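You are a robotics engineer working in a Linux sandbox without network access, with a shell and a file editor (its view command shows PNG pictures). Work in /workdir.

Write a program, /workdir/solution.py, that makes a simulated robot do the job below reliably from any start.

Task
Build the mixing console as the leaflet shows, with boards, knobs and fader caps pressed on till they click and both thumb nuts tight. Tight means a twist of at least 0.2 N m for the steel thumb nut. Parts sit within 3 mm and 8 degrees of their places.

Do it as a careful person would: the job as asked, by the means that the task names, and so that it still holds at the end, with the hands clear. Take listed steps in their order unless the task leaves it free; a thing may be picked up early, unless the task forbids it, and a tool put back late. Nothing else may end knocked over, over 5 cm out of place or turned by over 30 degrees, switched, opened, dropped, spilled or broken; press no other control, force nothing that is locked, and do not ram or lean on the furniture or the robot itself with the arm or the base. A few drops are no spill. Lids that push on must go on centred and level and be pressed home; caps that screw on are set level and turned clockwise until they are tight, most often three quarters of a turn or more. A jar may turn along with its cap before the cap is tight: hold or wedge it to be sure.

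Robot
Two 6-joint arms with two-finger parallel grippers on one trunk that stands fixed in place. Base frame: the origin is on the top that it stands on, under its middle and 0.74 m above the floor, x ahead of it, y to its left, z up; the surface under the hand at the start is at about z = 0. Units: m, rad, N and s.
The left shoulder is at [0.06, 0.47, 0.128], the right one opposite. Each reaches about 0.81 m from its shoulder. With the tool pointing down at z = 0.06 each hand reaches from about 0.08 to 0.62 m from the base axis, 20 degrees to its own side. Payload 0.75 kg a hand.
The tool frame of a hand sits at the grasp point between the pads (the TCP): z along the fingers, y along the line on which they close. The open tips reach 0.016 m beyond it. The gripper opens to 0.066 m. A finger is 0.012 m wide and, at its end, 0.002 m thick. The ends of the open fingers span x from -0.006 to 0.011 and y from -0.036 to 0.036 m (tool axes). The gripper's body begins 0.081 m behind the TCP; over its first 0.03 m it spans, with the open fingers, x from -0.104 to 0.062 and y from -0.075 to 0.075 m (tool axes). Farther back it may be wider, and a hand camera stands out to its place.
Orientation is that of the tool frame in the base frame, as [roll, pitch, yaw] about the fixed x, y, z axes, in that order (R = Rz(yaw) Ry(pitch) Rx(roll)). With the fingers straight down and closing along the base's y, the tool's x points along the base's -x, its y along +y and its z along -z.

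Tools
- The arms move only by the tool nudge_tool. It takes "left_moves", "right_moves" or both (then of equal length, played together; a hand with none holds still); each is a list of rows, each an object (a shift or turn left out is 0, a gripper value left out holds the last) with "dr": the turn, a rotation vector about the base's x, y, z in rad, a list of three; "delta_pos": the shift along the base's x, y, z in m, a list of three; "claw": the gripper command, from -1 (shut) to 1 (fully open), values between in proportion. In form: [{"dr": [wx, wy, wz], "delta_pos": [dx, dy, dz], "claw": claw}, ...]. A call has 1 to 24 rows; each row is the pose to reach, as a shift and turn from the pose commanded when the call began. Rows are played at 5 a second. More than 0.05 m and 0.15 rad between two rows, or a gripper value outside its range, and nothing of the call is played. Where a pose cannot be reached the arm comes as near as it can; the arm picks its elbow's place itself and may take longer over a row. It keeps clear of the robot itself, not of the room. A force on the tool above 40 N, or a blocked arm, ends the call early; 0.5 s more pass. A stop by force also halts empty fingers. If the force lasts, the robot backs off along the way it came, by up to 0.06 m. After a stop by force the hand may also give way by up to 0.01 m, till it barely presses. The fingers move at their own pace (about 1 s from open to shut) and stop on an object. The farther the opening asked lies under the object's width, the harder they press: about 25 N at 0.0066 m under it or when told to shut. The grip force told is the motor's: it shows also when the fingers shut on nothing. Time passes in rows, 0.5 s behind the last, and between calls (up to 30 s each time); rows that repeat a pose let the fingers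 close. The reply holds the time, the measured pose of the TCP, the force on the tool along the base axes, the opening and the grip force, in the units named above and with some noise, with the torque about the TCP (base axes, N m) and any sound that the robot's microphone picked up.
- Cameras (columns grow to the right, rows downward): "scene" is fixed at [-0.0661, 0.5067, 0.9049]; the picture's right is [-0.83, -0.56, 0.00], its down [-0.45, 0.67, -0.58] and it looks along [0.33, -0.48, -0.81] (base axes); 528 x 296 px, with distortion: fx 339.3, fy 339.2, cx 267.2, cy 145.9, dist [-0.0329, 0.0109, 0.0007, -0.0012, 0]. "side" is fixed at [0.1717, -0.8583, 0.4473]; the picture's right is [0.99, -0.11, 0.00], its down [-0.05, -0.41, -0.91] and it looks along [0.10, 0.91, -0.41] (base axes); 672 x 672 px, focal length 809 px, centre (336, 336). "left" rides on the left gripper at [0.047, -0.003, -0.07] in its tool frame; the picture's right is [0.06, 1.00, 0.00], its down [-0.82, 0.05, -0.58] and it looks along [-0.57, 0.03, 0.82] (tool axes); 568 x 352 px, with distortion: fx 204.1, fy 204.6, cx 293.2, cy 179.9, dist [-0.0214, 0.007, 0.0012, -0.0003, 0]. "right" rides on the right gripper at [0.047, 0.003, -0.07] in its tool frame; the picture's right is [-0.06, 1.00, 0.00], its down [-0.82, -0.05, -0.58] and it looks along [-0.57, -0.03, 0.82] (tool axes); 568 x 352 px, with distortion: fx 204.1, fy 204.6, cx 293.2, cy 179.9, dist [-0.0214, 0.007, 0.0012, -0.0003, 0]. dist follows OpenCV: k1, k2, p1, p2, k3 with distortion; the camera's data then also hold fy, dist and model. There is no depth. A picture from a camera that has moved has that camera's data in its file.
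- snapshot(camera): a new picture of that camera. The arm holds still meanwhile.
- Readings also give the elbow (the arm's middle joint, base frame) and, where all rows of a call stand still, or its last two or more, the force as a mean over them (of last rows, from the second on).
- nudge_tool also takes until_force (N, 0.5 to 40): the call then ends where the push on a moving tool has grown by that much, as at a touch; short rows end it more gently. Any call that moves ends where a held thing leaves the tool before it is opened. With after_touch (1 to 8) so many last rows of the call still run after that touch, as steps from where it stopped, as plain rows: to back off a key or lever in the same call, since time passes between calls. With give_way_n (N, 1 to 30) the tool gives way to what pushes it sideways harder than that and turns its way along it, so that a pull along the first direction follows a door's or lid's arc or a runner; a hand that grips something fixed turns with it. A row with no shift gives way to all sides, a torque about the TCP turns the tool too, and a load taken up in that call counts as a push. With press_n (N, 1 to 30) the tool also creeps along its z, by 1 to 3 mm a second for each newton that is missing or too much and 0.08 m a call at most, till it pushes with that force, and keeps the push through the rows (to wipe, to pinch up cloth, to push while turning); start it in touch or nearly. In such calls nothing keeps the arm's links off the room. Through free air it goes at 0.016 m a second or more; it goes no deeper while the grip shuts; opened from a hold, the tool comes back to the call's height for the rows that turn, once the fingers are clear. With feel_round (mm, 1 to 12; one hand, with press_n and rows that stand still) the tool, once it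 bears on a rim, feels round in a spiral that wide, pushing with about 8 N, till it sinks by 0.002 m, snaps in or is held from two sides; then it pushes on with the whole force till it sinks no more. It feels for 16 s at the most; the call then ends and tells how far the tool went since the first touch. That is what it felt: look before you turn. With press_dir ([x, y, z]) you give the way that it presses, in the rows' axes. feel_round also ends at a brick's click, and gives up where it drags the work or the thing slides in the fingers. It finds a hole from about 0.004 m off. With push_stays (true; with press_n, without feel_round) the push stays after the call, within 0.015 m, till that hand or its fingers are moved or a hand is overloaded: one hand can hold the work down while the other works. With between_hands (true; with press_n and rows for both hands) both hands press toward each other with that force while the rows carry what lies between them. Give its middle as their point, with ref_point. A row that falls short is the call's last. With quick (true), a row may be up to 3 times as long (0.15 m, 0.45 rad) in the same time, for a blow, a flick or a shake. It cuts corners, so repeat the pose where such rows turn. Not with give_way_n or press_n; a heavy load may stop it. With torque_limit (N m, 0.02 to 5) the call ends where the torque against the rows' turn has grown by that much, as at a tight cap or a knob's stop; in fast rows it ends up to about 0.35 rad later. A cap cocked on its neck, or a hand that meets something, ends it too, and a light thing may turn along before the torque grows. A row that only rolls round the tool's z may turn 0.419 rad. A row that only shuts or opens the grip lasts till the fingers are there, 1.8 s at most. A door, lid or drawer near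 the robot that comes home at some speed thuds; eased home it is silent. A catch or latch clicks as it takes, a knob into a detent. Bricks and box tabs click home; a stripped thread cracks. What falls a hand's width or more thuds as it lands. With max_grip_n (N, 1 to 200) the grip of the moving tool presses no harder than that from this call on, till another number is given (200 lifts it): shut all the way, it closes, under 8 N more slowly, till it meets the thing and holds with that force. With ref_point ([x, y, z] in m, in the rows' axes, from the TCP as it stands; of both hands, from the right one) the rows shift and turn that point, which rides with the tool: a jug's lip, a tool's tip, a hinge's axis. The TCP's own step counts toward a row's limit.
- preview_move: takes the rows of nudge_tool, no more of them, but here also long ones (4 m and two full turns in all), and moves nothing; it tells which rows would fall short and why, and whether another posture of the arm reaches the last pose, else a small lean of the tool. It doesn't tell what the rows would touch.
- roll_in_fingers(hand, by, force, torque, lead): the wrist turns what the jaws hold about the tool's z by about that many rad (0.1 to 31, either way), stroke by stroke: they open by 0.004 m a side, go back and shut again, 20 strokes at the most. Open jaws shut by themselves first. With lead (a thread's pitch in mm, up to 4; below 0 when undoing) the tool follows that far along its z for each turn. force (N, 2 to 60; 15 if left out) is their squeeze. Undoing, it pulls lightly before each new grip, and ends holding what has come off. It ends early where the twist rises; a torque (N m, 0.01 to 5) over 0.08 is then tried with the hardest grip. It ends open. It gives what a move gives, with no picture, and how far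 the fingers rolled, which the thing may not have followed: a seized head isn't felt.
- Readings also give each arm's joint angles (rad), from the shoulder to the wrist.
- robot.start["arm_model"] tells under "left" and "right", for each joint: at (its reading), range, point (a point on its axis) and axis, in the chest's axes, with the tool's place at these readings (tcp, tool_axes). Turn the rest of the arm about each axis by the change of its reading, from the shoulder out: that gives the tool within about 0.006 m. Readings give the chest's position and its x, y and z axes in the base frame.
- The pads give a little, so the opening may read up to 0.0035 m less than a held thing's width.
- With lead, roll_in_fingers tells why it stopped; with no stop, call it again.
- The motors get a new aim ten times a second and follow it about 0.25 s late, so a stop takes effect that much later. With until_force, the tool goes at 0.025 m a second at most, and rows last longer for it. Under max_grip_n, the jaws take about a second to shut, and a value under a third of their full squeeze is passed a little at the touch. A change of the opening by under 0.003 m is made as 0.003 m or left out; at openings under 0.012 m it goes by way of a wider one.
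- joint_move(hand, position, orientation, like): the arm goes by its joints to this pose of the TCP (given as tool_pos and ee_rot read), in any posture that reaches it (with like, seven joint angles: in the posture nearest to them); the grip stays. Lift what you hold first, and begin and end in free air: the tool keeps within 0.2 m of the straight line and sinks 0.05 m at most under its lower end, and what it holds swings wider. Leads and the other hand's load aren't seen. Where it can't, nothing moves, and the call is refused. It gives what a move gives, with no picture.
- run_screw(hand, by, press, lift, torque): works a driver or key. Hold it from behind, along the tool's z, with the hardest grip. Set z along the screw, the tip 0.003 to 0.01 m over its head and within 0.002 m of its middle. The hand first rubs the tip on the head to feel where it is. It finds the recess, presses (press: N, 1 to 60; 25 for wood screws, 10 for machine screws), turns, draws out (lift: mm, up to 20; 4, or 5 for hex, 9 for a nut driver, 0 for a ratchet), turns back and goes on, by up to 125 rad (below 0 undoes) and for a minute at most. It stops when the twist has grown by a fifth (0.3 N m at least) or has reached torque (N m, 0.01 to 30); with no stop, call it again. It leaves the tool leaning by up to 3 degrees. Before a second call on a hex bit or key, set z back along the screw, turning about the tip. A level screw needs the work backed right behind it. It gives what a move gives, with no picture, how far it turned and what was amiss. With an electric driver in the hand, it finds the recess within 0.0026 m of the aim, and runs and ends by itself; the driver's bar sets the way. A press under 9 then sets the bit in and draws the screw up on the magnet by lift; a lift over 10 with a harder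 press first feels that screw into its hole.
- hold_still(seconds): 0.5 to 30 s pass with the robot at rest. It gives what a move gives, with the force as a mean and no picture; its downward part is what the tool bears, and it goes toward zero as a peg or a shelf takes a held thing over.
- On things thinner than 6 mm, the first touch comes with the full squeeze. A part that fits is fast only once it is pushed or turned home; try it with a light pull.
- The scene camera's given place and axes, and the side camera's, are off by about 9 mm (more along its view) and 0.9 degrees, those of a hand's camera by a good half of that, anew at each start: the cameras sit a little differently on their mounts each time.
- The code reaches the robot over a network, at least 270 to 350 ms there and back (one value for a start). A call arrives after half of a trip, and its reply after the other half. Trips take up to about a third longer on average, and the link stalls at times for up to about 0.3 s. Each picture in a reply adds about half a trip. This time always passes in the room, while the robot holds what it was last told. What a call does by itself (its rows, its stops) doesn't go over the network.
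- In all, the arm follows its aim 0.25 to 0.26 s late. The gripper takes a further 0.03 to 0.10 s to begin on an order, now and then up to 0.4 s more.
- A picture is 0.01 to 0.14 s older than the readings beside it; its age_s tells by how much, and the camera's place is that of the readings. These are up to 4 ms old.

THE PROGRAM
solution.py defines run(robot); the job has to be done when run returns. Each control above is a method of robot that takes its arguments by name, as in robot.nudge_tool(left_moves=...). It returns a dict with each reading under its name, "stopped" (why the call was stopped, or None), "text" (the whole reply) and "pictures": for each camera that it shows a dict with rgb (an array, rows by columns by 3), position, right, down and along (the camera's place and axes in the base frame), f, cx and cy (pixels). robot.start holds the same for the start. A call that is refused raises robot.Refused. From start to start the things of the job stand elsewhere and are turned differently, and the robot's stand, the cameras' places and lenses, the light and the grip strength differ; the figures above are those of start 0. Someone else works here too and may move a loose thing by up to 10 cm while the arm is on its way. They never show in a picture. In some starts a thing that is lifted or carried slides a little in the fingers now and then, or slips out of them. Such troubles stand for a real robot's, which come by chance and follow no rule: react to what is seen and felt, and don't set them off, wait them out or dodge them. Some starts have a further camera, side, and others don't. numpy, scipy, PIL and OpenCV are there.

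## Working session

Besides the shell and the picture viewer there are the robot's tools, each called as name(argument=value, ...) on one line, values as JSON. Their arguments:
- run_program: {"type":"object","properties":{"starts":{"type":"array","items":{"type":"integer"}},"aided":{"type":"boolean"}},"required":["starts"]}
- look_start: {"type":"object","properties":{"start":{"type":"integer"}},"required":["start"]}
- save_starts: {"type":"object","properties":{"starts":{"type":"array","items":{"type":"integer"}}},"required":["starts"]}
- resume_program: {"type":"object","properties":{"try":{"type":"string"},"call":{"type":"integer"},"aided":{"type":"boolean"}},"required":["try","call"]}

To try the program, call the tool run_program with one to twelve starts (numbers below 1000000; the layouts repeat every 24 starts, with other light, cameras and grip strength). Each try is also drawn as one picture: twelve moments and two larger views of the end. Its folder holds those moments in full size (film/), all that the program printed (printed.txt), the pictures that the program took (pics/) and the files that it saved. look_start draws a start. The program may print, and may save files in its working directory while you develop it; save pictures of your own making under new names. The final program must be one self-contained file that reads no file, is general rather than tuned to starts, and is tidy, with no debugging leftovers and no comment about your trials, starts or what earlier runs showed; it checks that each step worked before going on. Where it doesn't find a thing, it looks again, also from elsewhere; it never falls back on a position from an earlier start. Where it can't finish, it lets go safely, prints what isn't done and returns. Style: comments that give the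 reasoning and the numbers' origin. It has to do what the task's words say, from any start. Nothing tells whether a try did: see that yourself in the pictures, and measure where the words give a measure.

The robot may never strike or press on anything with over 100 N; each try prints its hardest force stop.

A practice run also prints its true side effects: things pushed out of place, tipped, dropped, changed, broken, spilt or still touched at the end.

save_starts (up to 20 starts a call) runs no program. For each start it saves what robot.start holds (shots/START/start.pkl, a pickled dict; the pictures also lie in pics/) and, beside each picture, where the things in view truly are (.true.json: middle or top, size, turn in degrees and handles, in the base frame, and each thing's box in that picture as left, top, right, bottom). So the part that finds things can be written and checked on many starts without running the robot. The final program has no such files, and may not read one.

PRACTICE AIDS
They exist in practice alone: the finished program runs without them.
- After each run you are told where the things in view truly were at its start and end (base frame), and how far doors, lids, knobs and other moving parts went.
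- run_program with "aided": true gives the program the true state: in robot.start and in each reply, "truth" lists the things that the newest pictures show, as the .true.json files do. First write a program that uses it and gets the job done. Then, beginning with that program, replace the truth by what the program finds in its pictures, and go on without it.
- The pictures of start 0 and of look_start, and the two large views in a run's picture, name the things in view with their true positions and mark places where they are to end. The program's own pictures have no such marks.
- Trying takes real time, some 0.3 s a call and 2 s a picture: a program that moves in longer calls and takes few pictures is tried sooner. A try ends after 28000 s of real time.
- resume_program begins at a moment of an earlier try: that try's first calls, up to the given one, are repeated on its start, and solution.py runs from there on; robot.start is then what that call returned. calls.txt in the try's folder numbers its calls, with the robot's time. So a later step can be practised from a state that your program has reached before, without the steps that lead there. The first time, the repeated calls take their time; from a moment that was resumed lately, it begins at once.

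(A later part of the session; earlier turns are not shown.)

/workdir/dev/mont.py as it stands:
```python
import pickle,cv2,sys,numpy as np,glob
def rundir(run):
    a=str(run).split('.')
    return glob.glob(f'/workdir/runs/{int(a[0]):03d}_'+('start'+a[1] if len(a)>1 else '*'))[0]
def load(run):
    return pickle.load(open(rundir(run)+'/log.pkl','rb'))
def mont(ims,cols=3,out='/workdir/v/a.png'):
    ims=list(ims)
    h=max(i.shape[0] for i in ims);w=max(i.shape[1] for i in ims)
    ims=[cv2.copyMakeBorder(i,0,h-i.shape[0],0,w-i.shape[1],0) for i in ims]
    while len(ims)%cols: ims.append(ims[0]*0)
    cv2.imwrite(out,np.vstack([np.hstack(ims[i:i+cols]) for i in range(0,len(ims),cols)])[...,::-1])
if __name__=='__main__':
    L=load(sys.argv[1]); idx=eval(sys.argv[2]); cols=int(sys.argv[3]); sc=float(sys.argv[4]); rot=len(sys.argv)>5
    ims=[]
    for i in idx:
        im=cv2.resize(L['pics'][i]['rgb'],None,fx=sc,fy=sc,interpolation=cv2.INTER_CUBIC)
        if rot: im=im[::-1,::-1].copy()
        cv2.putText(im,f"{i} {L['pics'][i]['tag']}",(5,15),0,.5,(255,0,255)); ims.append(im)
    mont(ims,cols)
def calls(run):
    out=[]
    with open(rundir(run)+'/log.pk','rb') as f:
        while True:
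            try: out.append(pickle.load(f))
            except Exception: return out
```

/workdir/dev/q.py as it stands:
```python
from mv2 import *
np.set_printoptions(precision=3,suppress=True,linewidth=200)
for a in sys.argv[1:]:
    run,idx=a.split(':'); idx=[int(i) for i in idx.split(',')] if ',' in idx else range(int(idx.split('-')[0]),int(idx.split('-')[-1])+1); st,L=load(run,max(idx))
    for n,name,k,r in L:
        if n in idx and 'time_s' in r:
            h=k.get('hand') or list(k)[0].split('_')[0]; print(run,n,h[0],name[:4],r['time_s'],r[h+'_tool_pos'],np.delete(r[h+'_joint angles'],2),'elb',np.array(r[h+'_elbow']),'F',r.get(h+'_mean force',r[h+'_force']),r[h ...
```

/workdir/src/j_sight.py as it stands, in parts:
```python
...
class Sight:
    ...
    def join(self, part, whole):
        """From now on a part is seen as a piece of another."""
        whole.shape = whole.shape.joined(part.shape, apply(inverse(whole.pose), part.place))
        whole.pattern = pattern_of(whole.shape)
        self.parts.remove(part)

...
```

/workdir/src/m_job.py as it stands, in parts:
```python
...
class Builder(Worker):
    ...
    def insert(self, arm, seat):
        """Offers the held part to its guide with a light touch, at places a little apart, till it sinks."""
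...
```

run_program(starts=[49,52,54,55,59,50,53,57,62,63,68,70], aided=true)

```text
start 49: the program ran to its end; ended at 2139 s after 916 calls; force stops 0; side effects: none; picture: runs/021_start49/film.png
truly, at the start (base frame, m): console case middle [0.259, -0.019, 0.024], turned -83.0 degrees; needle meter middle [0.38, -0.384, 0.011], turned -82.0 degrees; faceplate middle [0.242, 0.285, 0.014], turned -73.0 degrees; red channel board middle [0.258, -0.247, 0.016], turned -93.0 degrees; yellow channel board middle [0.25, -0.195, 0.016], turned -90.0 degrees; green channel board middle [0.219, -0.318, 0.016], turned -72.0 degrees; blue channel board middle [0.243, -0.394, 0.016], turned -101.0 degrees; steel thumb nut middle [0.409, -0.11, 0.007], turned -105.0 degrees; steel thumb nut middle [0.393, -0.273, 0.007], turned -86.0 degrees; red fader cap middle [0.419, -0.172, 0.007], turned -112.0 degrees; console knob middle [0.457, 0.193, 0.009], turned -114.0 degrees; yellow fader cap middle [0.429, -0.209, 0.007], turned -93.0 degrees; console knob middle [0.484, 0.331, 0.009], turned -55.0 degrees; green fader cap middle [0.338, -0.193, 0.007], turned -110.0 degrees; console knob middle [0.397, 0.147, 0.009], turned -60.0 degrees; blue fader cap middle [0.319, -0.318, 0.007], turned -83.0 degrees
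truly, at the end (base frame, m): console case middle [0.26, -0.042, 0.024], turned -84.0 degrees; needle meter middle [0.318, -0.036, 0.017], turned -84.0 degrees; faceplate middle [0.287, 0.031, 0.06], turned -72.0 degrees; red channel board middle [0.233, 0.007, 0.028], turned -84.0 degrees; yellow channel board middle [0.242, -0.042, 0.029], turned -84.0 degrees; green channel board middle [0.244, -0.064, 0.028], turned -84.0 degrees; blue channel board middle [0.249, -0.103, 0.028], turned -84.0 degrees; steel thumb nut middle [0.409, -0.11, 0.007], turned -105.0 degrees; steel thumb nut middle [0.393, -0.273, 0.007], turned -86.0 degrees; red fader cap middle [0.419, -0.172, 0.007], turned -112.0 degrees; console knob middle [0.457, 0.193, 0.009], turned -114.0 degrees; yellow fader cap middle [0.429, -0.209, 0.007], turned -93.0 degrees; console knob middle [0.484, 0.331, 0.009], turned -55.0 degrees; green fader cap middle [0.338, -0.193, 0.007], turned -110.0 degrees; console knob middle [0.397, 0.147, 0.009], turned -60.0 degrees; blue fader cap middle [0.319, -0.318, 0.007], turned -83.0 degrees
Setback: the left arm stopped: stopped in row 11 (left hand): the held thing left the tool; the commanded pose is now the measured one.
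Setback: the plate wasn't found.
Setback: the plate wasn't found.
Setback: the plate wasn't found.
Setback: the plate wasn't found.

start 52: the program ran to its end; ended at 1488 s after 759 calls; force stops 0; side effects: none; picture: runs/021_start52/film.png
truly, at the start (base frame, m): console case middle [0.295, 0.036, 0.024], turned -93.0 degrees; needle meter middle [0.435, -0.332, 0.011], turned -74.0 degrees; faceplate middle [0.267, 0.368, 0.014], turned -93.0 degrees; red channel board middle [0.256, -0.206, 0.016], turned -83.0 degrees; yellow channel board middle [0.243, -0.14, 0.016], turned -88.0 degrees; green channel board middle [0.253, -0.282, 0.016], turned -90.0 degrees; blue channel board middle [0.147, -0.364, 0.016], turned -90.0 degrees; steel thumb nut middle [0.43, -0.047, 0.007], turned -98.0 degrees; steel thumb nut middle [0.435, -0.159, 0.007], turned -72.0 degrees; red fader cap middle [0.419, -0.115, 0.007], turned -95.0 degrees; console knob middle [0.445, 0.205, 0.009], turned -57.0 degrees; yellow fader cap middle [0.376, -0.263, 0.007], turned -123.0 degrees; console knob middle [0.535, 0.334, 0.009], turned -84.0 degrees; green fader cap middle [0.349, -0.135, 0.007], turned -82.0 degrees; console knob middle [0.458, 0.306, 0.009], turned -91.0 degrees; blue fader cap middle [0.356, -0.227, 0.007], turned -84.0 degrees
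truly, at the end (base frame, m): console case middle [0.295, 0.036, 0.024], turned -93.0 degrees; needle meter middle [0.352, 0.034, 0.017], turned -93.0 degrees; faceplate middle [0.294, 0.037, 0.042], turned -93.0 degrees; red channel board middle [0.28, 0.097, 0.028], turned -93.0 degrees; yellow channel board middle [0.278, 0.057, 0.028], turned -93.0 degrees; green channel board middle [0.276, 0.017, 0.028], turned -93.0 degrees; blue channel board middle [0.274, -0.023, 0.028], turned -93.0 degrees; steel thumb nut middle [0.232, -0.061, 0.037], turned -117.0 degrees; steel thumb nut middle [0.357, 0.133, 0.037], turned -81.0 degrees; red fader cap middle [0.258, 0.098, 0.039], turned -94.0 degrees; console knob middle [0.312, 0.095, 0.041], turned -88.0 degrees; yellow fader cap middle [0.256, 0.058, 0.039], turned -93.0 degrees; console knob middle [0.306, -0.025, 0.041], turned -137.0 degrees; green fader cap middle [0.254, 0.018, 0.039], turned -93.0 degrees; console knob middle [0.308, 0.015, 0.041], turned -114.0 degrees; blue fader cap middle [0.252, -0.022, 0.039], turned -92.0 degrees
Setback: the right hand doesn't get where it is sent.
The console is built.

start 54: the program ran to its end; ended at 1358 s after 712 calls; force stops 0; side effects: none; picture: runs/021_start54/film.png
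truly, at the start (base frame, m): console case middle [0.323, 0.03, 0.024], turned -91.0 degrees; needle meter middle [0.345, -0.373, 0.011], turned -97.0 degrees; faceplate middle [0.268, 0.343, 0.014], turned -94.0 degrees; red channel board middle [0.14, -0.073, 0.016], turned -65.0 degrees; yellow channel board middle [0.194, -0.173, 0.016], turned -84.0 degrees; green channel board middle [0.251, -0.268, 0.016], turned -74.0 degrees; blue channel board middle [0.163, -0.368, 0.016], turned -93.0 degrees; steel thumb nut middle [0.39, -0.172, 0.007], turned -110.0 degrees; steel thumb nut middle [0.392, -0.256, 0.007], turned -100.0 degrees; red fader cap middle [0.283, -0.19, 0.007], turned -92.0 degrees; console knob middle [0.451, 0.208, 0.009], turned -59.0 degrees; yellow fader cap middle [0.338, -0.3, 0.007], turned -118.0 degrees; console knob middle [0.52, 0.29, 0.009], turned -96.0 degrees; green fader cap middle [0.317, -0.145, 0.007], turned -94.0 degrees; console knob middle [0.39, 0.222, 0.009], turned -96.0 degrees; blue fader cap middle [0.342, -0.18, 0.007], turned -99.0 degrees
truly, at the end (base frame, m): console case middle [0.323, 0.031, 0.024], turned -91.0 degrees; needle meter middle [0.382, 0.03, 0.017], turned -91.0 degrees; faceplate middle [0.322, 0.031, 0.043], turned -91.0 degrees; red channel board middle [0.306, 0.091, 0.028], turned -92.0 degrees; yellow channel board middle [0.306, 0.051, 0.028], turned -91.0 degrees; green channel board middle [0.305, 0.011, 0.028], turned -91.0 degrees; blue channel board middle [0.304, -0.029, 0.028], turned -91.0 degrees; steel thumb nut middle [0.263, -0.068, 0.037], turned 9.0 degrees; steel thumb nut middle [0.383, 0.13, 0.04], turned -112.0 degrees; red fader cap middle [0.284, 0.092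, 0.039], turned -92.0 degrees; console knob middle [0.338, 0.05, 0.041], turned -74.0 degrees; yellow fader cap middle [0.284, 0.051, 0.039], turned -91.0 degrees; console knob middle [0.336, -0.03, 0.041], turned -131.0 degrees; green fader cap middle [0.283, 0.011, 0.039], turned -91.0 degrees; console knob middle [0.338, 0.09, 0.041], turned -127.0 degrees; blue fader cap middle [0.282, -0.029, 0.039], turned -91.0 degrees
Setback: the left hand doesn't get where it is sent.
The console is built.

start 55: the program ran to its end; ended at 1428 s after 723 calls; force stops 0; side effects: none; picture: runs/021_start55/film.png
truly, at the start (base frame, m): console case middle [0.27, -0.005, 0.024], turned -87.0 degrees; needle meter middle [0.466, -0.386, 0.011], turned -113.0 degrees; faceplate middle [0.246, 0.305, 0.014], turned -104.0 degrees; red channel board middle [0.116, -0.179, 0.016], turned -87.0 degrees; yellow channel board middle [0.251, -0.239, 0.016], turned -103.0 degrees; green channel board middle [0.186, -0.321, 0.016], turned -87.0 degrees; blue channel board middle [0.238, -0.432, 0.016], turned -100.0 degrees; steel thumb nut middle [0.393, -0.194, 0.007], turned -82.0 degrees; steel thumb nut middle [0.393, -0.312, 0.007], turned -107.0 degrees; red fader cap middle [0.384, -0.252, 0.007], turned -77.0 degrees; console knob middle [0.462, 0.135, 0.009], turned -98.0 degrees; yellow fader cap middle [0.31, -0.332, 0.007], turned -96.0 degrees; console knob middle [0.465, 0.293, 0.009], turned -102.0 degrees; green fader cap middle [0.343, -0.188, 0.007], turned -103.0 degrees; console knob middle [0.399, 0.223, 0.009], turned -126.0 degrees; blue fader cap middle [0.277, -0.172, 0.007], turned -65.0 degrees
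truly, at the end (base frame, m): console case middle [0.27, -0.005, 0.024], turned -87.0 degrees; needle meter middle [0.327, -0.002, 0.017], turned -87.0 degrees; faceplate middle [0.269, -0.005, 0.042], turned -87.0 degrees; red channel board middle [0.249, 0.054, 0.028], turned -87.0 degrees; yellow channel board middle [0.251, 0.014, 0.028], turned -87.0 degrees; green channel board middle [0.253, -0.026, 0.028], turned -87.0 degrees; blue channel board middle [0.255, -0.066, 0.028], turned -87.0 degrees; steel thumb nut middle [0.217, -0.108, 0.037], turned -89.0 degrees; steel thumb nut middle [0.323, 0.098, 0.037], turned -96.0 degrees; red fader cap middle [0.227, 0.053, 0.039], turned -87.0 degrees; console knob middle [0.281, 0.056, 0.041], turned -164.0 degrees; yellow fader cap middle [0.229, 0.013, 0.039], turned -88.0 degrees; console knob middle [0.287, -0.064, 0.041], turned -154.0 degrees; green fader cap middle [0.231, -0.027, 0.039], turned -88.0 degrees; console knob middle [0.283, 0.016, 0.041], turned -148.0 degrees; blue fader cap middle [0.233, -0.067, 0.039], turned -88.0 degrees
Setback: the right hand doesn't get where it is sent.
Setback: the left hand doesn't get where it is sent.
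The console is built.

start 59: the program ran to its end; ended at 1508 s after 764 calls; force stops 0; side effects: none; picture: runs/021_start59/film.png
truly, at the start (base frame, m): console case middle [0.296, 0.024, 0.024], turned -91.0 degrees; needle meter middle [0.41, -0.299, 0.011], turned -67.0 degrees; faceplate middle [0.24, 0.341, 0.014], turned -107.0 degrees; red channel board middle [0.232, -0.214, 0.016], turned -89.0 degrees; yellow channel board middle [0.244, -0.158, 0.016], turned -88.0 degrees; green channel board middle [0.241, -0.28, 0.016], turned -85.0 degrees; blue channel board middle [0.177, -0.37, 0.016], turned -104.0 degrees; steel thumb nut middle [0.469, -0.151, 0.007], turned -80.0 degrees; steel thumb nut middle [0.42, -0.149, 0.007], turned -114.0 degrees; red fader cap middle [0.409, -0.205, 0.007], turned -114.0 degrees; console knob middle [0.429, 0.225, 0.009], turned -58.0 degrees; yellow fader cap middle [0.359, -0.274, 0.007], turned -84.0 degrees; console knob middle [0.436, 0.353, 0.009], turned -115.0 degrees; green fader cap middle [0.346, -0.151, 0.007], turned -76.0 degrees; console knob middle [0.402, 0.27, 0.009], turned -92.0 degrees; blue fader cap middle [0.339, -0.22, 0.007], turned -58.0 degrees
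truly, at the end (base frame, m): console case middle [0.295, 0.023, 0.024], turned -91.0 degrees; needle meter middle [0.352, 0.023, 0.017], turned -91.0 degrees; faceplate middle [0.294, 0.024, 0.042], turned -91.0 degrees; red channel board middle [0.277, 0.084, 0.028], turned -91.0 degrees; yellow channel board middle [0.277, 0.044, 0.028], turned -91.0 degrees; green channel board middle [0.276, 0.004, 0.028], turned -91.0 degrees; blue channel board middle [0.276, -0.036, 0.028], turned -90.0 degrees; steel thumb nut middle [0.354, 0.123, 0.037], turned -39.0 degrees; steel thumb nut middle [0.235, -0.076, 0.037], turned -100.0 degrees; red fader cap middle [0.255, 0.084, 0.039], turned -91.0 degrees; console knob middle [0.309, 0.083, 0.041], turned -70.0 degrees; yellow fader cap middle [0.255, 0.044, 0.039], turned -91.0 degrees; console knob middle [0.308, 0.003, 0.041], turned -171.0 degrees; green fader cap middle [0.254, 0.004, 0.039], turned -91.0 degrees; console knob middle [0.309, 0.043, 0.041], turned -109.0 degrees; blue fader cap middle [0.254, -0.036, 0.039], turned -91.0 degrees
The console is built.

start 50: the program ran to its end; ended at 1452 s after 764 calls; force stops 0; side effects: none; picture: runs/021_start50/film.png
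truly, at the start (base frame, m): console case middle [0.24, 0.031, 0.024], turned -97.0 degrees; needle meter middle [0.353, -0.343, 0.011], turned -75.0 degrees; faceplate middle [0.244, 0.364, 0.014], turned -93.0 degrees; red channel board middle [0.254, -0.221, 0.016], turned -91.0 degrees; yellow channel board middle [0.201, -0.153, 0.016], turned -87.0 degrees; green channel board middle [0.25, -0.273, 0.016], turned -90.0 degrees; blue channel board middle [0.236, -0.372, 0.016], turned -63.0 degrees; steel thumb nut middle [0.383, -0.085, 0.007], turned -90.0 degrees; steel thumb nut middle [0.386, -0.267, 0.007], turned -89.0 degrees; red fader cap middle [0.344, -0.195, 0.007], turned -98.0 degrees; console knob middle [0.397, 0.24, 0.009], turned -81.0 degrees; yellow fader cap middle [0.391, -0.228, 0.007], turned -104.0 degrees; console knob middle [0.481, 0.28, 0.009], turned -69.0 degrees; green fader cap middle [0.34, -0.141, 0.007], turned -126.0 degrees; console knob middle [0.352, 0.207, 0.009], turned -75.0 degrees; blue fader cap middle [0.339, -0.266, 0.007], turned -113.0 degrees
truly, at the end (base frame, m): console case middle [0.24, 0.031, 0.024], turned -97.0 degrees; needle meter middle [0.298, 0.024, 0.017], turned -97.0 degrees; faceplate middle [0.241, 0.031, 0.042], turned -97.0 degrees; red channel board middle [0.23, 0.093, 0.028], turned -97.0 degrees; yellow channel board middle [0.225, 0.053, 0.028], turned -97.0 degrees; green channel board middle [0.22, 0.013, 0.028], turned -97.0 degrees; blue channel board middle [0.215, -0.027, 0.028], turned -97.0 degrees; steel thumb nut middle [0.171, -0.061, 0.037], turned -95.0 degrees; steel thumb nut middle [0.31, 0.123, 0.037], turned -114.0 degrees; red fader cap middle [0.208,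 0.095, 0.039], turned -97.0 degrees; console knob middle [0.257, 0.049, 0.041], turned -114.0 degrees; yellow fader cap middle [0.203, 0.056, 0.039], turned -97.0 degrees; console knob middle [0.252, 0.009, 0.041], turned -100.0 degrees; green fader cap middle [0.198, 0.016, 0.039], turned -97.0 degrees; console knob middle [0.261, 0.089, 0.041], turned -110.0 degrees; blue fader cap middle [0.193, -0.024, 0.039], turned -97.0 degrees
Setback: the right hand doesn't get where it is sent.
Setback: the green board is no longer there.
Setback: the right hand doesn't get where it is sent.
Setback: the right hand doesn't get where it is sent.
The console is built.

start 53: the program ran to its end; ended at 1417 s after 722 calls; force stops 0; side effects: none; picture: runs/021_start53/film.png
truly, at the start (base frame, m): console case middle [0.29, 0.045, 0.024], turned -92.0 degrees; needle meter middle [0.419, -0.321, 0.011], turned -112.0 degrees; faceplate middle [0.252, 0.343, 0.014], turned -95.0 degrees; red channel board middle [0.234, -0.212, 0.016], turned -97.0 degrees; yellow channel board middle [0.229, -0.148, 0.016], turned -88.0 degrees; green channel board middle [0.215, -0.278, 0.016], turned -81.0 degrees; blue channel board middle [0.259, -0.354, 0.016], turned -75.0 degrees; steel thumb nut middle [0.408, -0.154, 0.007], turned -89.0 degrees; steel thumb nut middle [0.463, -0.179, 0.007], turned -66.0 degrees; red fader cap middle [0.321, -0.17, 0.007], turned -107.0 degrees; console knob middle [0.413, 0.151, 0.009], turned -89.0 degrees; yellow fader cap middle [0.464, -0.24, 0.007], turned -89.0 degrees; console knob middle [0.439, 0.366, 0.009], turned -78.0 degrees; green fader cap middle [0.371, -0.114, 0.007], turned -87.0 degrees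; console knob middle [0.399, 0.212, 0.009], turned -85.0 degrees; blue fader cap middle [0.371, -0.257, 0.007], turned -121.0 degrees
truly, at the end (base frame, m): console case middle [0.29, 0.046, 0.024], turned -91.0 degrees; needle meter middle [0.348, 0.045, 0.017], turned -91.0 degrees; faceplate middle [0.29, 0.046, 0.042], turned -91.0 degrees; red channel board middle [0.273, 0.106, 0.028], turned -91.0 degrees; yellow channel board middle [0.272, 0.066, 0.028], turned -91.0 degrees; green channel board middle [0.271, 0.026, 0.028], turned -91.0 degrees; blue channel board middle [0.271, -0.014, 0.028], turned -91.0 degrees; steel thumb nut middle [0.23, -0.053, 0.037], turned -72.0 degrees; steel thumb nut middle [0.35, 0.144, 0.037], turned -29.0 degrees; red fader cap middle [0.251, 0.106, 0.04], turned -91.0 degrees; console knob middle [0.305, 0.105, 0.041], turned -97.0 degrees; yellow fader cap middle [0.25, 0.067, 0.04], turned -91.0 degrees; console knob middle [0.303, -0.014, 0.041], turned -121.0 degrees; green fader cap middle [0.249, 0.026, 0.039], turned -92.0 degrees; console knob middle [0.304, 0.065, 0.041], turned -106.0 degrees; blue fader cap middle [0.249, -0.014, 0.039], turned -91.0 degrees
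The console is built.

start 57: the program ran to its end; ended at 1609 s after 830 calls; force stops 0; side effects: none; picture: runs/021_start57/film.png
truly, at the start (base frame, m): console case middle [0.299, 0.042, 0.024], turned -90.0 degrees; needle meter middle [0.405, -0.349, 0.011], turned -63.0 degrees; faceplate middle [0.255, 0.344, 0.014], turned -108.0 degrees; red channel board middle [0.239, -0.199, 0.016], turned -90.0 degrees; yellow channel board middle [0.244, -0.14, 0.016], turned -87.0 degrees; green channel board middle [0.228, -0.273, 0.016], turned -95.0 degrees; blue channel board middle [0.284, -0.375, 0.016], turned -70.0 degrees; steel thumb nut middle [0.387, -0.139, 0.007], turned -98.0 degrees; steel thumb nut middle [0.39, -0.223, 0.007], turned -112.0 degrees; red fader cap middle [0.342, -0.191, 0.007], turned -76.0 degrees; console knob middle [0.399, 0.238, 0.009], turned -105.0 degrees; yellow fader cap middle [0.323, -0.296, 0.007], turned -105.0 degrees; console knob middle [0.51, 0.316, 0.009], turned -67.0 degrees; green fader cap middle [0.345, -0.148, 0.007], turned -98.0 degrees; console knob middle [0.444, 0.312, 0.009], turned -89.0 degrees; blue fader cap middle [0.339, -0.226, 0.007], turned -88.0 degrees
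truly, at the end (base frame, m): console case middle [0.298, 0.042, 0.024], turned -90.0 degrees; needle meter middle [0.356, 0.043, 0.017], turned -90.0 degrees; faceplate middle [0.298, 0.042, 0.042], turned -89.0 degrees; red channel board middle [0.28, 0.102, 0.028], turned -89.0 degrees; yellow channel board middle [0.28, 0.062, 0.028], turned -90.0 degrees; green channel board middle [0.281, 0.022, 0.028], turned -90.0 degrees; blue channel board middle [0.281, -0.018, 0.028], turned -90.0 degrees; steel thumb nut middle [0.241, -0.058, 0.037], turned -158.0 degrees; steel thumb nut middle [0.356, 0.143, 0.037], turned -66.0 degrees; red fader cap middle [0.258, 0.102, 0.039], turned -89.0 degrees; console knob middle [0.312, 0.062, 0.041], turned -145.0 degrees; yellow fader cap middle [0.258, 0.062, 0.039], turned -89.0 degrees; console knob middle [0.313, 0.022, 0.041], turned -123.0 degrees; green fader cap middle [0.259, 0.022, 0.039], turned -89.0 degrees; console knob middle [0.312, 0.102, 0.041], turned -126.0 degrees; blue fader cap middle [0.259, -0.018, 0.039], turned -89.0 degrees
Setback: the knob isn't under the hand.
The console is built.

start 62: the program ran to its end; ended at 1219 s after 555 calls; force stops 0; side effects: none; picture: runs/021_start62/film.png
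truly, at the start (base frame, m): console case middle [0.327, -0.011, 0.024], turned -81.0 degrees; needle meter middle [0.427, -0.347, 0.011], turned -62.0 degrees; faceplate middle [0.244, 0.296, 0.014], turned -67.0 degrees; red channel board middle [0.127, -0.233, 0.016], turned -128.0 degrees; yellow channel board middle [0.264, -0.205, 0.016], turned -91.0 degrees; green channel board middle [0.26, -0.276, 0.016], turned -101.0 degrees; blue channel board middle [0.289, -0.367, 0.016], turned -96.0 degrees; steel thumb nut middle [0.404, -0.187, 0.007], turned -92.0 degrees; steel thumb nut middle [0.518, -0.231, 0.007], turned -65.0 degrees; red fader cap middle [0.393, -0.254, 0.007], turned -105.0 degrees; console knob middle [0.407, 0.168, 0.009], turned -107.0 degrees; yellow fader cap middle [0.459, -0.276, 0.007], turned -103.0 degrees; console knob middle [0.422, 0.365, 0.009], turned -63.0 degrees; green fader cap middle [0.356, -0.182, 0.007], turned -95.0 degrees; console knob middle [0.399, 0.216, 0.009], turned -79.0 degrees; blue fader cap middle [0.364, -0.305, 0.007], turned -105.0 degrees
truly, at the end (base frame, m): console case middle [0.327, -0.011, 0.024], turned -81.0 degrees; needle meter middle [0.385, -0.003, 0.017], turned -81.0 degrees; faceplate middle [0.326, -0.012, 0.052], turned -81.0 degrees; red channel board middle [0.3, 0.045, 0.028], turned -81.0 degrees; yellow channel board middle [0.306, 0.006, 0.028], turned -81.0 degrees; green channel board middle [0.312, -0.034, 0.028], turned -81.0 degrees; blue channel board middle [0.318, -0.073, 0.028], turned -81.0 degrees; steel thumb nut middle [0.404, -0.187, 0.007], turned -92.0 degrees; steel thumb nut middle [0.518, -0.231, 0.007], turned -65.0 degrees; red fader cap middle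 [0.393, -0.254, 0.007], turned -105.0 degrees; console knob middle [0.407, 0.168, 0.009], turned -107.0 degrees; yellow fader cap middle [0.459, -0.276, 0.007], turned -103.0 degrees; console knob middle [0.422, 0.365, 0.009], turned -63.0 degrees; green fader cap middle [0.356, -0.182, 0.007], turned -95.0 degrees; console knob middle [0.399, 0.216, 0.009], turned -79.0 degrees; blue fader cap middle [0.364, -0.305, 0.007], turned -105.0 degrees
Setback: the red board isn't under the hand.
Setback: the console isn't where it was.
Setback: the left hand doesn't get where it is sent.
Setback: the left arm stopped: stopped in row 7 (left hand): the held thing left the tool; the commanded pose is now the measured one.
Setback: the plate wasn't found.

start 63: the program ran to its end; ended at 1439 s after 737 calls; force stops 0; side effects: none; picture: runs/021_start63/film.png
truly, at the start (base frame, m): console case middle [0.266, 0.038, 0.024], turned -85.0 degrees; needle meter middle [0.447, -0.336, 0.011], turned -60.0 degrees; faceplate middle [0.263, 0.353, 0.014], turned -76.0 degrees; red channel board middle [0.201, -0.216, 0.016], turned -92.0 degrees; yellow channel board middle [0.231, -0.162, 0.016], turned -91.0 degrees; green channel board middle [0.256, -0.279, 0.016], turned -93.0 degrees; blue channel board middle [0.251, -0.377, 0.016], turned -109.0 degrees; steel thumb nut middle [0.45, -0.189, 0.007], turned -113.0 degrees; steel thumb nut middle [0.414, -0.26, 0.007], turned -124.0 degrees; red fader cap middle [0.405, -0.111, 0.007], turned -78.0 degrees; console knob middle [0.397, 0.179, 0.009], turned -110.0 degrees; yellow fader cap middle [0.364, -0.298, 0.007], turned -80.0 degrees; console knob middle [0.449, 0.387, 0.009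], turned -99.0 degrees; green fader cap middle [0.409, -0.015, 0.007], turned -63.0 degrees; console knob middle [0.423, 0.27, 0.009], turned -101.0 degrees; blue fader cap middle [0.369, -0.24, 0.007], turned -95.0 degrees
truly, at the end (base frame, m): console case middle [0.265, 0.038, 0.024], turned -85.0 degrees; needle meter middle [0.323, 0.043, 0.017], turned -85.0 degrees; faceplate middle [0.265, 0.038, 0.042], turned -86.0 degrees; red channel board middle [0.243, 0.096, 0.028], turned -85.0 degrees; yellow channel board middle [0.246, 0.056, 0.028], turned -85.0 degrees; green channel board middle [0.249, 0.016, 0.028], turned -85.0 degrees; blue channel board middle [0.252, -0.024, 0.028], turned -86.0 degrees; steel thumb nut middle [0.216, -0.067, 0.037], turned -113.0 degrees; steel thumb nut middle [0.315, 0.142, 0.037], turned -52.0 degrees; red fader cap middle [0.221, 0.094, 0.039], turned -86.0 degrees; console knob middle [0.274, 0.098, 0.041], turned -136.0 degrees; yellow fader cap middle [0.224, 0.054, 0.039], turned -85.0 degrees; console knob middle [0.284, -0.021, 0.041], turned -147.0 degrees; green fader cap middle [0.227, 0.014, 0.039], turned -86.0 degrees; console knob middle [0.278, 0.059, 0.041], turned -154.0 degrees; blue fader cap middle [0.23, -0.025, 0.039], turned -86.0 degrees
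Setback: the left arm stopped: stopped in row 6 (left hand): the held thing left the tool; the commanded pose is now the measured one.
Setback: the green cap isn't in the fingers as it should be.
The console is built.

start 68: the program ran to its end; ended at 1374 s after 717 calls; force stops 0; side effects: none; picture: runs/021_start68/film.png
truly, at the start (base frame, m): console case middle [0.273, 0.039, 0.024], turned -87.0 degrees; needle meter middle [0.376, -0.363, 0.011], turned -54.0 degrees; faceplate middle [0.274, 0.34, 0.014], turned -95.0 degrees; red channel board middle [0.22, -0.204, 0.016], turned -82.0 degrees; yellow channel board middle [0.216, -0.145, 0.016], turned -92.0 degrees; green channel board middle [0.214, -0.269, 0.016], turned -93.0 degrees; blue channel board middle [0.218, -0.35, 0.016], turned -67.0 degrees; steel thumb nut middle [0.398, -0.05, 0.007], turned -109.0 degrees; steel thumb nut middle [0.398, -0.171, 0.007], turned -98.0 degrees; red fader cap middle [0.325, -0.172, 0.007], turned -96.0 degrees; console knob middle [0.439, 0.244, 0.009], turned -81.0 degrees; yellow fader cap middle [0.404, -0.266, 0.007], turned -94.0 degrees; console knob middle [0.471, 0.391, 0.009], turned -66.0 degrees; green fader cap middle [0.332, -0.125, 0.007], turned -93.0 degrees; console knob middle [0.501, 0.245, 0.009], turned -121.0 degrees; blue fader cap middle [0.397, -0.226, 0.007], turned -93.0 degrees
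truly, at the end (base frame, m): console case middle [0.273, 0.039, 0.024], turned -87.0 degrees; needle meter middle [0.332, 0.043, 0.017], turned -86.0 degrees; faceplate middle [0.273, 0.039, 0.042], turned -87.0 degrees; red channel board middle [0.252, 0.098, 0.028], turned -87.0 degrees; yellow channel board middle [0.254, 0.058, 0.028], turned -87.0 degrees; green channel board middle [0.256, 0.018, 0.028], turned -87.0 degrees; blue channel board middle [0.259, -0.022, 0.028], turned -87.0 degrees; steel thumb nut middle [0.221, -0.064, 0.037], turned -128.0 degrees; steel thumb nut middle [0.325, 0.143, 0.037], turned -43.0 degrees; red fader cap middle [0.23, 0.097, 0.039], turned -87.0 degrees; console knob middle [0.284, 0.1, 0.041], turned -106.0 degrees; yellow fader cap middle [0.232, 0.057, 0.039], turned -87.0 degrees; console knob middle [0.291, -0.02, 0.041], turned -130.0 degrees; green fader cap middle [0.234, 0.017, 0.039], turned -87.0 degrees; console knob middle [0.286, 0.06, 0.041], turned -149.0 degrees; blue fader cap middle [0.237, -0.023, 0.039], turned -89.0 degrees
The console is built.

start 70: the program ran to its end; ended at 1688 s after 885 calls; force stops 0; side effects: none; picture: runs/021_start70/film.png
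truly, at the start (base frame, m): console case middle [0.251, 0.039, 0.024], turned -94.0 degrees; needle meter middle [0.338, -0.351, 0.011], turned -95.0 degrees; faceplate middle [0.235, 0.348, 0.014], turned -97.0 degrees; red channel board middle [0.213, -0.214, 0.016], turned -92.0 degrees; yellow channel board middle [0.195, -0.151, 0.016], turned -99.0 degrees; green channel board middle [0.263, -0.286, 0.016], turned -91.0 degrees; blue channel board middle [0.225, -0.351, 0.016], turned -80.0 degrees; steel thumb nut middle [0.398, -0.181, 0.007], turned -94.0 degrees; steel thumb nut middle [0.402, -0.278, 0.007], turned -85.0 degrees; red fader cap middle [0.297, -0.13, 0.007], turned -92.0 degrees; console knob middle [0.36, 0.21, 0.009], turned -71.0 degrees; yellow fader cap middle [0.428, -0.228, 0.007], turned -72.0 degrees; console knob middle [0.506, 0.314, 0.009], turned -123.0 degrees; green fader cap middle [0.324, -0.176, 0.007], turned -119.0 degrees; console knob middle [0.363, 0.296, 0.009], turned -72.0 degrees; blue fader cap middle [0.353, -0.223, 0.007], turned -89.0 degrees
truly, at the end (base frame, m): console case middle [0.25, 0.041, 0.024], turned -93.0 degrees; needle meter middle [0.308, 0.037, 0.017], turned -93.0 degrees; faceplate middle [0.25, 0.041, 0.042], turned -93.0 degrees; red channel board middle [0.236, 0.102, 0.028], turned -93.0 degrees; yellow channel board middle [0.234, 0.062, 0.028], turned -94.0 degrees; green channel board middle [0.231, 0.022, 0.028], turned -93.0 degrees; blue channel board middle [0.229, -0.018, 0.028], turned -93.0 degrees; steel thumb nut middle [0.187, -0.055, 0.037], turned -101.0 degrees; steel thumb nut middle [0.314, 0.137, 0.037], turned -34.0 degrees; red fader cap middle [0.214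, 0.103, 0.039], turned -94.0 degrees; console knob middle [0.268, 0.1, 0.041], turned -105.0 degrees; yellow fader cap middle [0.212, 0.063, 0.039], turned -94.0 degrees; console knob middle [0.261, -0.02, 0.041], turned -177.0 degrees; green fader cap middle [0.209, 0.023, 0.039], turned -94.0 degrees; console knob middle [0.266, 0.06, 0.041], turned -110.0 degrees; blue fader cap middle [0.207, -0.017, 0.039], turned -94.0 degrees
Setback: the right hand doesn't get where it is sent.
Setback: the right hand doesn't get where it is sent.
Setback: the rear thumb nut isn't fast.
The console is built.
```

```bash
cd /workdir; grep -n SETBACK runs/021_*/notes.txt | sed -E 's/runs.021_start//; s/.notes.txt:[0-9]+//' | cut -c1-75 | grep -v "plate wasn"; n=$(grep "SEAT faceplate" runs/021_start49/notes.txt | cut -c2-4); W=170 ./nt 21.49 $n $((n+16)) '^[^c]*(PLAN|look|shut|inhand|held|SAID|SLID|way|route)'
```

```text
49:[207 390s] SETBACK the left arm stopped: stopped in row 11 (left hand): 
50:[88 168s] SETBACK the right hand doesn't get where it is sent
50:[160 301s] SETBACK the green board is no longer there
50:[372 706s] SETBACK the right hand doesn't get where it is sent
50:[403 765s] SETBACK the right hand doesn't get where it is sent
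52:[86 174s] SETBACK the right hand doesn't get where it is sent
54:[539 1041s] SETBACK the left hand doesn't get where it is sent
55:[111 224s] SETBACK the right hand doesn't get where it is sent
55:[559 1121s] SETBACK the left hand doesn't get where it is sent
57:[549 1074s] SETBACK the knob isn't under the hand
62:[70 138s] SETBACK the red board isn't under the hand
62:[230 432s] SETBACK the console isn't where it was
62:[267 507s] SETBACK the left hand doesn't get where it is sent
62:[269 510s] SETBACK the left arm stopped: stopped in row 7 (left hand): t
63:[207 403s] SETBACK the left arm stopped: stopped in row 6 (left hand): t
63:[668 1313s] SETBACK the green cap isn't in the fingers as it should be
70:[104 201s] SETBACK the right hand doesn't get where it is sent
70:[391 751s] SETBACK the right hand doesn't get where it is sent
70:[568 1105s] SETBACK the rear thumb nut isn't fast
192 look case 0.86/1119 0.4; blue board 0.93/261 0.3;
192 PLAN plate 0.33 left open 24.5 grip 0.16 margin 0.25 0.51 None
195 look plate 0.99/542 0.5;
198 look plate 0.99/488 0.4;
202 shut 11.7
202 CHECK shut plate est [238.7 288. 13.5] true-est [4.3 -4. 0.5] yaw -72.61 -73.0 tilt 0.0 0
202 way out [-0. -20. 0.]
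205 look plate 1.00/473 11.8;
205 inhand plate [-4.7 0.2 -0.8 0.3 -0.2 1.6] [-2.4 1.7 11.5] 11.7
205 CHECK held plate est [235.5 271.3 35.6] true-est [4.5 -3.3 -1.6] yaw -72.63 -73.0 tilt 5.58 5
207 SAID stopped in row 11 (left hand): the held thing left the tool; the commanded pose is now the measured one | heard: pop, pop / stopped in row 11 (left hand): the he
207 SETBACK the left arm stopped: stopped in row 11 (left hand): the held thing left the tool; the commanded pose is now the measured one
```

```bash
cd /workdir; n=$(grep "SEAT faceplate" runs/021_start62/notes.txt | cut -c2-4); W=150 ./nt 21.62 $n $((n+150)) '(PLAN|look (case [^;]*; )?plate [^;]*;$|inhand|SETB|PUT|PECK|SAID|SLID|way|route)' | head -90
```

```text
203 PLAN plate 0.22 left open 24.5 grip 0.16 margin 0.29 0.48 None
206 look plate 1.00/579 0.7;
209 look plate 1.00/467 0.5;
212 way out [10. 0. 0.]
215 look plate 0.99/460 3.7;
215 inhand plate [-1.1 -0.6 -0.3 0.7 -0. 0.6] [-0.9 0.4 3.5] 11.5
218 SLID plate 0.43 0.98 871.27 [-0.4 3.7 -0.2 -1.6 -0.6 -9.4]
218 look case 0.98/117 0.5; plate 0.98/497 9.6;
218 inhand plate [-4.9 -0.3 -0.9 -0. -1. 3.5] [-1.5 1.8 9.3] 11.8
221 look case 0.93/44 0.7; plate 0.99/495 0.2;
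221 inhand plate [-4.9 -0.2 -0.8 -0. -1. 3.5] [0.1 0.2 0.1] 11.8
223 look case 0.98/51 0.7; plate 1.00/495 0.2;
223 inhand plate [-5. -0.2 -0.8 -0. -1. 3.5] [0.1 0.2 -0.] 11.8
229 PECK plate [0. 0.] [0.1 1.2] [-0.9 1.3 -0.1 -0.9 -1. 9.9] [1. 0.9]
230 SLID plate 1.0 1.0 113.22 [0.3 -1.4 0.1 0.4 0.3 2.6]
230 look case 0.53/82 0.4; plate 1.00/472 2.7;
230 inhand plate [-3.5 -0.6 -0.7 0.1 -0.6 3.5] [0.2 -0.6 -2.6] 11.5
230 SETBACK the console isn't where it was
231 PUT DOWN plate [262.3 294.5]
234 look plate 0.98/488 0.7;
243 PLAN plate 0.24 left open 24.5 grip 0.16 margin 0.32 0.48 None
247 look plate 0.99/415 0.9;
250 look plate 0.98/357 0.3;
255 look plate 0.95/295 3.1;
255 inhand plate [0.9 0.3 -0.3 -0.5 0.1 0.2] [0.7 -0.5 3.] 11.5
258 look case 0.64/155 0.4; plate 0.04/282 1.1;
258 inhand plate [0.9 0.3 -0.3 -0.5 0.2 0.2] [4.4 -2.3 5.7] 12.4
260 SLID plate 0.26 0.95 3788.28 [-3.4 7.6 -0.7 -4. -2.8 -17.4]
260 look case 0.96/50 0.5; plate 0.95/398 18.1;
260 inhand plate [8.5 -3.2 -1.2 1. 2.4 5.2] [0.9 -4.3 17.5] 12.1
262 SLID plate 0.95 0.95 58.97 [-0.1 1.2 -0.3 -1.5 -0.4 -1.4]
262 look case 0.79/68 1.0; plate 0.95/400 2.0;
262 inhand plate [9.7 -3.3 -1.1 0.9 2.5 5.1] [-0.2 -1.7 1.2] 12.1
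267 SETBACK the left hand doesn't get where it is sent
268 PUT DOWN plate [261.2 294.1]
269 SAID stopped in row 7 (left hand): the held thing left the tool; the commanded pose is now the measured one | stopped in row 7 (left hand): the he
269 SETBACK the left arm stopped: stopped in row 7 (left hand): the held thing left the tool; the commanded pose is now the measured one
```

```bash
cd /workdir; cat > dev/pl.py <<'E'
import sys,glob,re
for run in sys.argv[1:]:
  for d in sorted(glob.glob(f'/workdir/runs/{int(run):03d}_*')):
    out=[]
    for l in open(d+'/notes.txt'):
        w=l.replace('[ ','[').split()
        if 'PLAN plate' in l: out.append(f'\n  {w[0]} {w[5][0]} g{w[9]}:')
        elif 'inhand plate' in l:
            v=[float(x) for x in l.split('[')[2].split(']')[0].split()]; s=f'({v[0]:.0f},{v[1]:.0f},z{v[5]:.0f},o{w[-1]})'
            if not out or out[-1][:-6]!=s[:-6]: out.append(s)
        elif 'PECK plate' in l: out.append('P')
        elif 'left the tool' in l and 'SETB' in l: out.append('LOST')
        elif 'SEATED face' in l: break
    print(d[-9:].split('t')[-1],' '.join(out)[1:])
E
python3 dev/pl.py 18 21; python3 - <<'E'
import sys; sys.path.insert(0,'/workdir/dev')
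from mont import *
for s in (49,62,63,52,50,70):
    L=calls(f'21.{s}'); print(s,[(n,r['left_finger_force']) for n,nm,k,r in L if nm=='nudge_tool' and 'left_moves' in k and k['left_moves'][0].get('claw')==-1][:3])
E
```

```text
143   [196 r g0.0: (2,-1,z0,o11.5) (2,-29,z3,o11.7) (3,-29,z3,o11.7) P (0,-31,z3,o11.5) P (2,-31,z3,o11.5)
48   [330 l g0.0: (-1,-1,z1,o11.4) P (-1,-1,z1,o11.6)
49   [178 l g0.0: 
  [180 l g0.0: 
  [181 l g0.0: 
  [182 l g0.0: 
  [183 l g0.0: 
  [184 l g0.0:
51   [182 l g0.0: (-1,-1,z-0,o11.6) P (-1,-1,z-0,o11.6)
52 
54 
55 
56   [185 l g0.0: (1,-0,z0,o11.8) P (1,-0,z0,o11.8)
58   [181 l g0.0: (-1,-1,z-1,o11.6) (-1,-1,z-0,o11.9) P (-1,-1,z-0,o11.6)
59 
60   [192 l g0.0: (-1,-1,z0,o11.5) (-1,-11,z0,o11.5) P (-1,-11,z0,o11.5)
67   [207 l g0.0: (-1,-1,z1,o11.6) P (-1,-1,z1,o11.6)
49   [192 l g0.16: (-5,0,z2,o11.7) LOST
50   [228 l g0.0: (-1,-1,z1,o11.6) (-2,-1,z1,o11.6) P (-2,-1,z1,o11.6)
52   [237 l g0.0: (-1,-1,z-0,o11.5) P (-1,-1,z-0,o11.5)
53   [218 l g0.0: (-1,-1,z-0,o11.5) P (-1,-1,z0,o11.5)
54   [200 l g0.0: (-2,-0,z1,o11.7) P (-2,-0,z1,o11.7)
55   [240 l g0.0: (-1,-0,z0,o11.4) (-1,-0,z1,o11.4) P (-1,-0,z1,o11.4)
57   [233 l g0.0: (-2,-0,z1,o11.6) P (-2,-0,z1,o11.6)
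59   [192 l g0.0: (-2,-0,z1,o11.6) P (-2,-6,z1,o11.6)
62   [203 l g0.16: (-1,-1,z1,o11.5) (-5,-0,z4,o11.8) P (-4,-1,z4,o11.5) 
  [243 l g0.16: (1,0,z0,o11.5) (8,-3,z5,o12.1) (10,-3,z5,o12.1) LOST
63   [192 l g0.0: (-1,-1,z1,o11.6) LOST 
  [210 l g0.0: (1,2,z-0,o11.6) (2,2,z-1,o11.9) P (0,1,z-1,o11.6) P (-1,-1,z-1,o11.9)
68   [192 l g0.0: (-1,-1,z1,o11.6) P (-1,-1,z1,o11.6)
70   [247 l g0.0: (-2,-1,z1,o11.5) P (-2,-1,z1,o11.5)
49 [(202, 28.4), (208, 22.6)]
62 [(212, 30.3), (231, 31.0), (253, 31.2)]
63 [(202, 32.6), (208, 26.2), (220, 32.9)]
52 [(250, 33.3), (403, 33.0), (490, 33.0)]
50 [(237, 32.8), (491, 32.9), (508, 33.0)]
70 [(256, 24.9), (507, 24.8), (520, 25.0)]
```

```bash
cd /workdir; W=190 ./nt 21.63 200 224 '(PLAN|look|shut|inhand|held|SAID|SLID|way|route|found)'; cd dev; python3 q.py 21.63:205-208; python3 q.py 21.49:205-208
```

```text
202 shut 11.6
202 CHECK shut plate est [265.5 354.6 13.5] true-est [-2.5 -1.6 0.5] yaw -76.46 -76.0 tilt 0.0 0
202 way out [30. 0. 0.]
205 look plate 0.98/359 3.9;
205 inhand plate [-1.4 -1.1 -0.1 0.6 -0.2 0.9] [-0.7 0.6 3.8] 11.6
205 CHECK held plate est [292.6 355.3 41.8] true-est [-2.6 -1.3 0.2] yaw -76.46 -76.0 tilt 2.18 2
207 SAID stopped in row 6 (left hand): the held thing left the tool; the commanded pose is now the measured one | stopped in row 6 (left hand): the held thing left the tool; the commanded po
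207 SETBACK the left arm stopped: stopped in row 6 (left hand): the held thing left the tool; the commanded pose is now the measured one
210 CHECK found plate est [324.3 304.3 13.6] true-est [-5.3 -2.3 8.4] yaw -82.47 -83.0 tilt 0.05 6
210 look case 0.85/532 0.7; leaflet 1.00/58 0.8; green cap 0.97/34 0.5; knob 0.00/15 0.0; knob 0.80/18 0.3; knob 0.71/15 0.5; plate 0.91/373 10.2;
210 PLAN plate 0.09 left open 24.5 grip 0.0 margin 0.3 0.51 None
213 SLID plate 0.98 0.99 10.3 [4.8 -0.6 -0.2 1. -0.7 7.8]
213 look plate 0.99/359 7.9;
216 look plate 0.98/394 4.6;
220 shut 11.6
220 CHECK shut plate est [315.7 304.1 13.6] true-est [3.3 -2.1 8.4] yaw -82.48 -83.0 tilt 0.12 6
222 look plate 0.87/331 2.0;
222 inhand plate [0.6 1.8 -0.2 -0.1 0.5 -0.] [1.9 0.3 0.2] 11.6
222 CHECK held plate est [315.5 304.1 42.4] true-est [0.5 -2.1 6.6] yaw -82.69 -83.0 tilt 2.06 6
21.63 206 l nudg 400.4 [0.2628, 0.4503, 0.1303] [ 0.073 -0.428  2.325  0.024  1.297  0.325] elb [-0.01   0.475  0.426] F [0.8, -0.8, -1.4] 0.0116 None
21.63 207 l nudg 403.0 [0.3156, 0.3456, 0.1275] [ 0.424 -0.159  2.094  0.045  1.244  0.609] elb [0.07  0.465 0.434] F [0.4, 0.0, 0.8] 0.0 stopped in row 6 (le
21.63 208 l nudg 404.1 [0.3156, 0.3457, 0.1275] [ 0.424 -0.159  2.094  0.045  1.244  0.609] elb [0.07  0.465 0.434] F [0.97, -0.49, 0.38] 0.0 None
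21.49 206 l nudg 386.3 [0.2243, 0.3525, 0.1429] [ 0.469 -0.393  2.267  0.155  1.405  0.712] elb [0.006 0.497 0.428] F [-0.7, -0.2, -3.4] 0.0117 None
21.49 207 l nudg 389.8 [0.2606, 0.0651, 0.1241] [1.009 0.335 1.482 0.243 1.314 1.065] elb [0.143 0.339 0.392] F [1.8, -2.1, 1.2] 0.0 stopped in row 11 (l
21.49 208 l nudg 390.9 [0.2607, 0.0651, 0.124] [1.009 0.335 1.482 0.243 1.314 1.065] elb [0.143 0.339 0.392] F [0.93, -1.82, 1.02] 0.0 None
```

```bash
cd /workdir; for x in 50:88 50:372 50:403 52:86 54:539 55:111 55:559 70:104 70:391; do s=${x%:*}; n=${x#*:}; echo "== $x"; W=110 ./nt 21.$s $((n-6)) $n '(settle|PECK)'; done
```

```text
== 50:88
83 settle [0.6 -0.2 0. -1. 1.9 0.2]
84 settle [-0.2 -0.5 -0. 0.5 -1. -1.2]
85 settle [-0.3 -0.3 0.2 -0.4 -1.7 -9.]
86 settle [0.6 -0.5 0.1 -0. 0.5 0.3]
87 settle [0.5 -0.7 -0.2 0.7 -0.3 2.7]
== 50:372
367 settle [0.1 0.1 0. 0.6 0. -5.1]
368 settle [0.6 0.1 -0. 0.1 0.2 1.6]
369 settle [0.3 0.2 -0.1 -0.5 -0.8 -2.9]
370 settle [0.9 -0.3 0.1 0.2 -0. 1.6]
371 settle [0.8 -0.1 0.1 -0.1 0.4 1.3]
== 50:403
398 settle [0.1 0.2 0.1 -0.7 0.5 -7.7]
399 settle [0.7 -0.3 0.1 -0. 0.1 2.3]
400 settle [0.6 -0.1 0. -0.7 -0.4 -1.3]
401 settle [1.3 -0.7 0. -0.1 1.1 3.]
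402 settle [0.6 -0.8 -0. 0.5 -1.3 -1.2]
== 52:86
81 settle [-0.1 -0.2 0.1 0.1 0.3 -11.3]
82 settle [0.8 -0.4 -0. 0.6 1.5 6.7]
83 settle [-0. -0.2 -0.1 0.2 0.1 1.9]
84 settle [0.3 -0.3 -0. 0.8 1.7 6.1]
85 settle [-0.8 0. 0.2 -0.2 -1.9 -7.2]
== 54:539
534 settle [-0.2 -0.1 -0.1 -1. -0.5 -5.8]
535 settle [-0.5 -0.8 -0. -0.1 -1.9 1.8]
536 settle [-0.1 -1. -0. 0.5 -0.8 2.7]
537 settle [-0.1 -0.9 -0. 0.1 -0.6 2.4]
538 settle [-0.1 -0.9 -0. 0.1 -0.9 1.9]
== 55:111
106 settle [0.4 -0.3 0.2 1.6 0.9 -6.3]
107 settle [0.8 -0.1 -0.1 0. 1.5 3.1]
108 settle [0.6 -0.1 -0. 0.3 1. 5.1]
109 settle [0.6 -0.1 -0. 0.2 1. 3.7]
110 settle [0.5 -0.1 -0.1 0.6 0.8 5.3]
== 55:559
554 settle [-0.2 0. -0.2 -0.4 -0.4 -7.2]
555 settle [-0.3 -0.1 -0.2 -0.2 -0.2 -2.9]
556 settle [-0.8 -0.2 -0.2 -0.1 -1.1 0.9]
557 settle [-0.4 -0.3 -0.2 0. 0.2 1.4]
558 settle [-0.4 -0.2 0.1 -0.1 -0.3 2.3]
== 70:104
99 settle [0.7 -0.2 -0.2 2.3 2.5 -0.3]
100 settle [0.4 0.3 0.1 0.8 2.2 6.4]
101 settle [-0.2 0.4 -0. 0. 0.7 4.4]
102 settle [-0.1 0.2 -0. 0.6 2.1 4.1]
103 settle [-0.6 0.2 -0.1 0.1 0.6 2.4]
== 70:391
386 settle [0. 0. -0.1 0.9 0.7 -3.]
387 settle [0.3 0.1 -0.1 0.7 0.8 1.1]
388 settle [0.3 0.1 -0.2 0.2 1. 6.9]
389 settle [-0.3 0.2 -0.1 0.1 -1.1 2.2]
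390 settle [-0.3 0.2 -0.1 -0.2 -0.7 -1.7]
```

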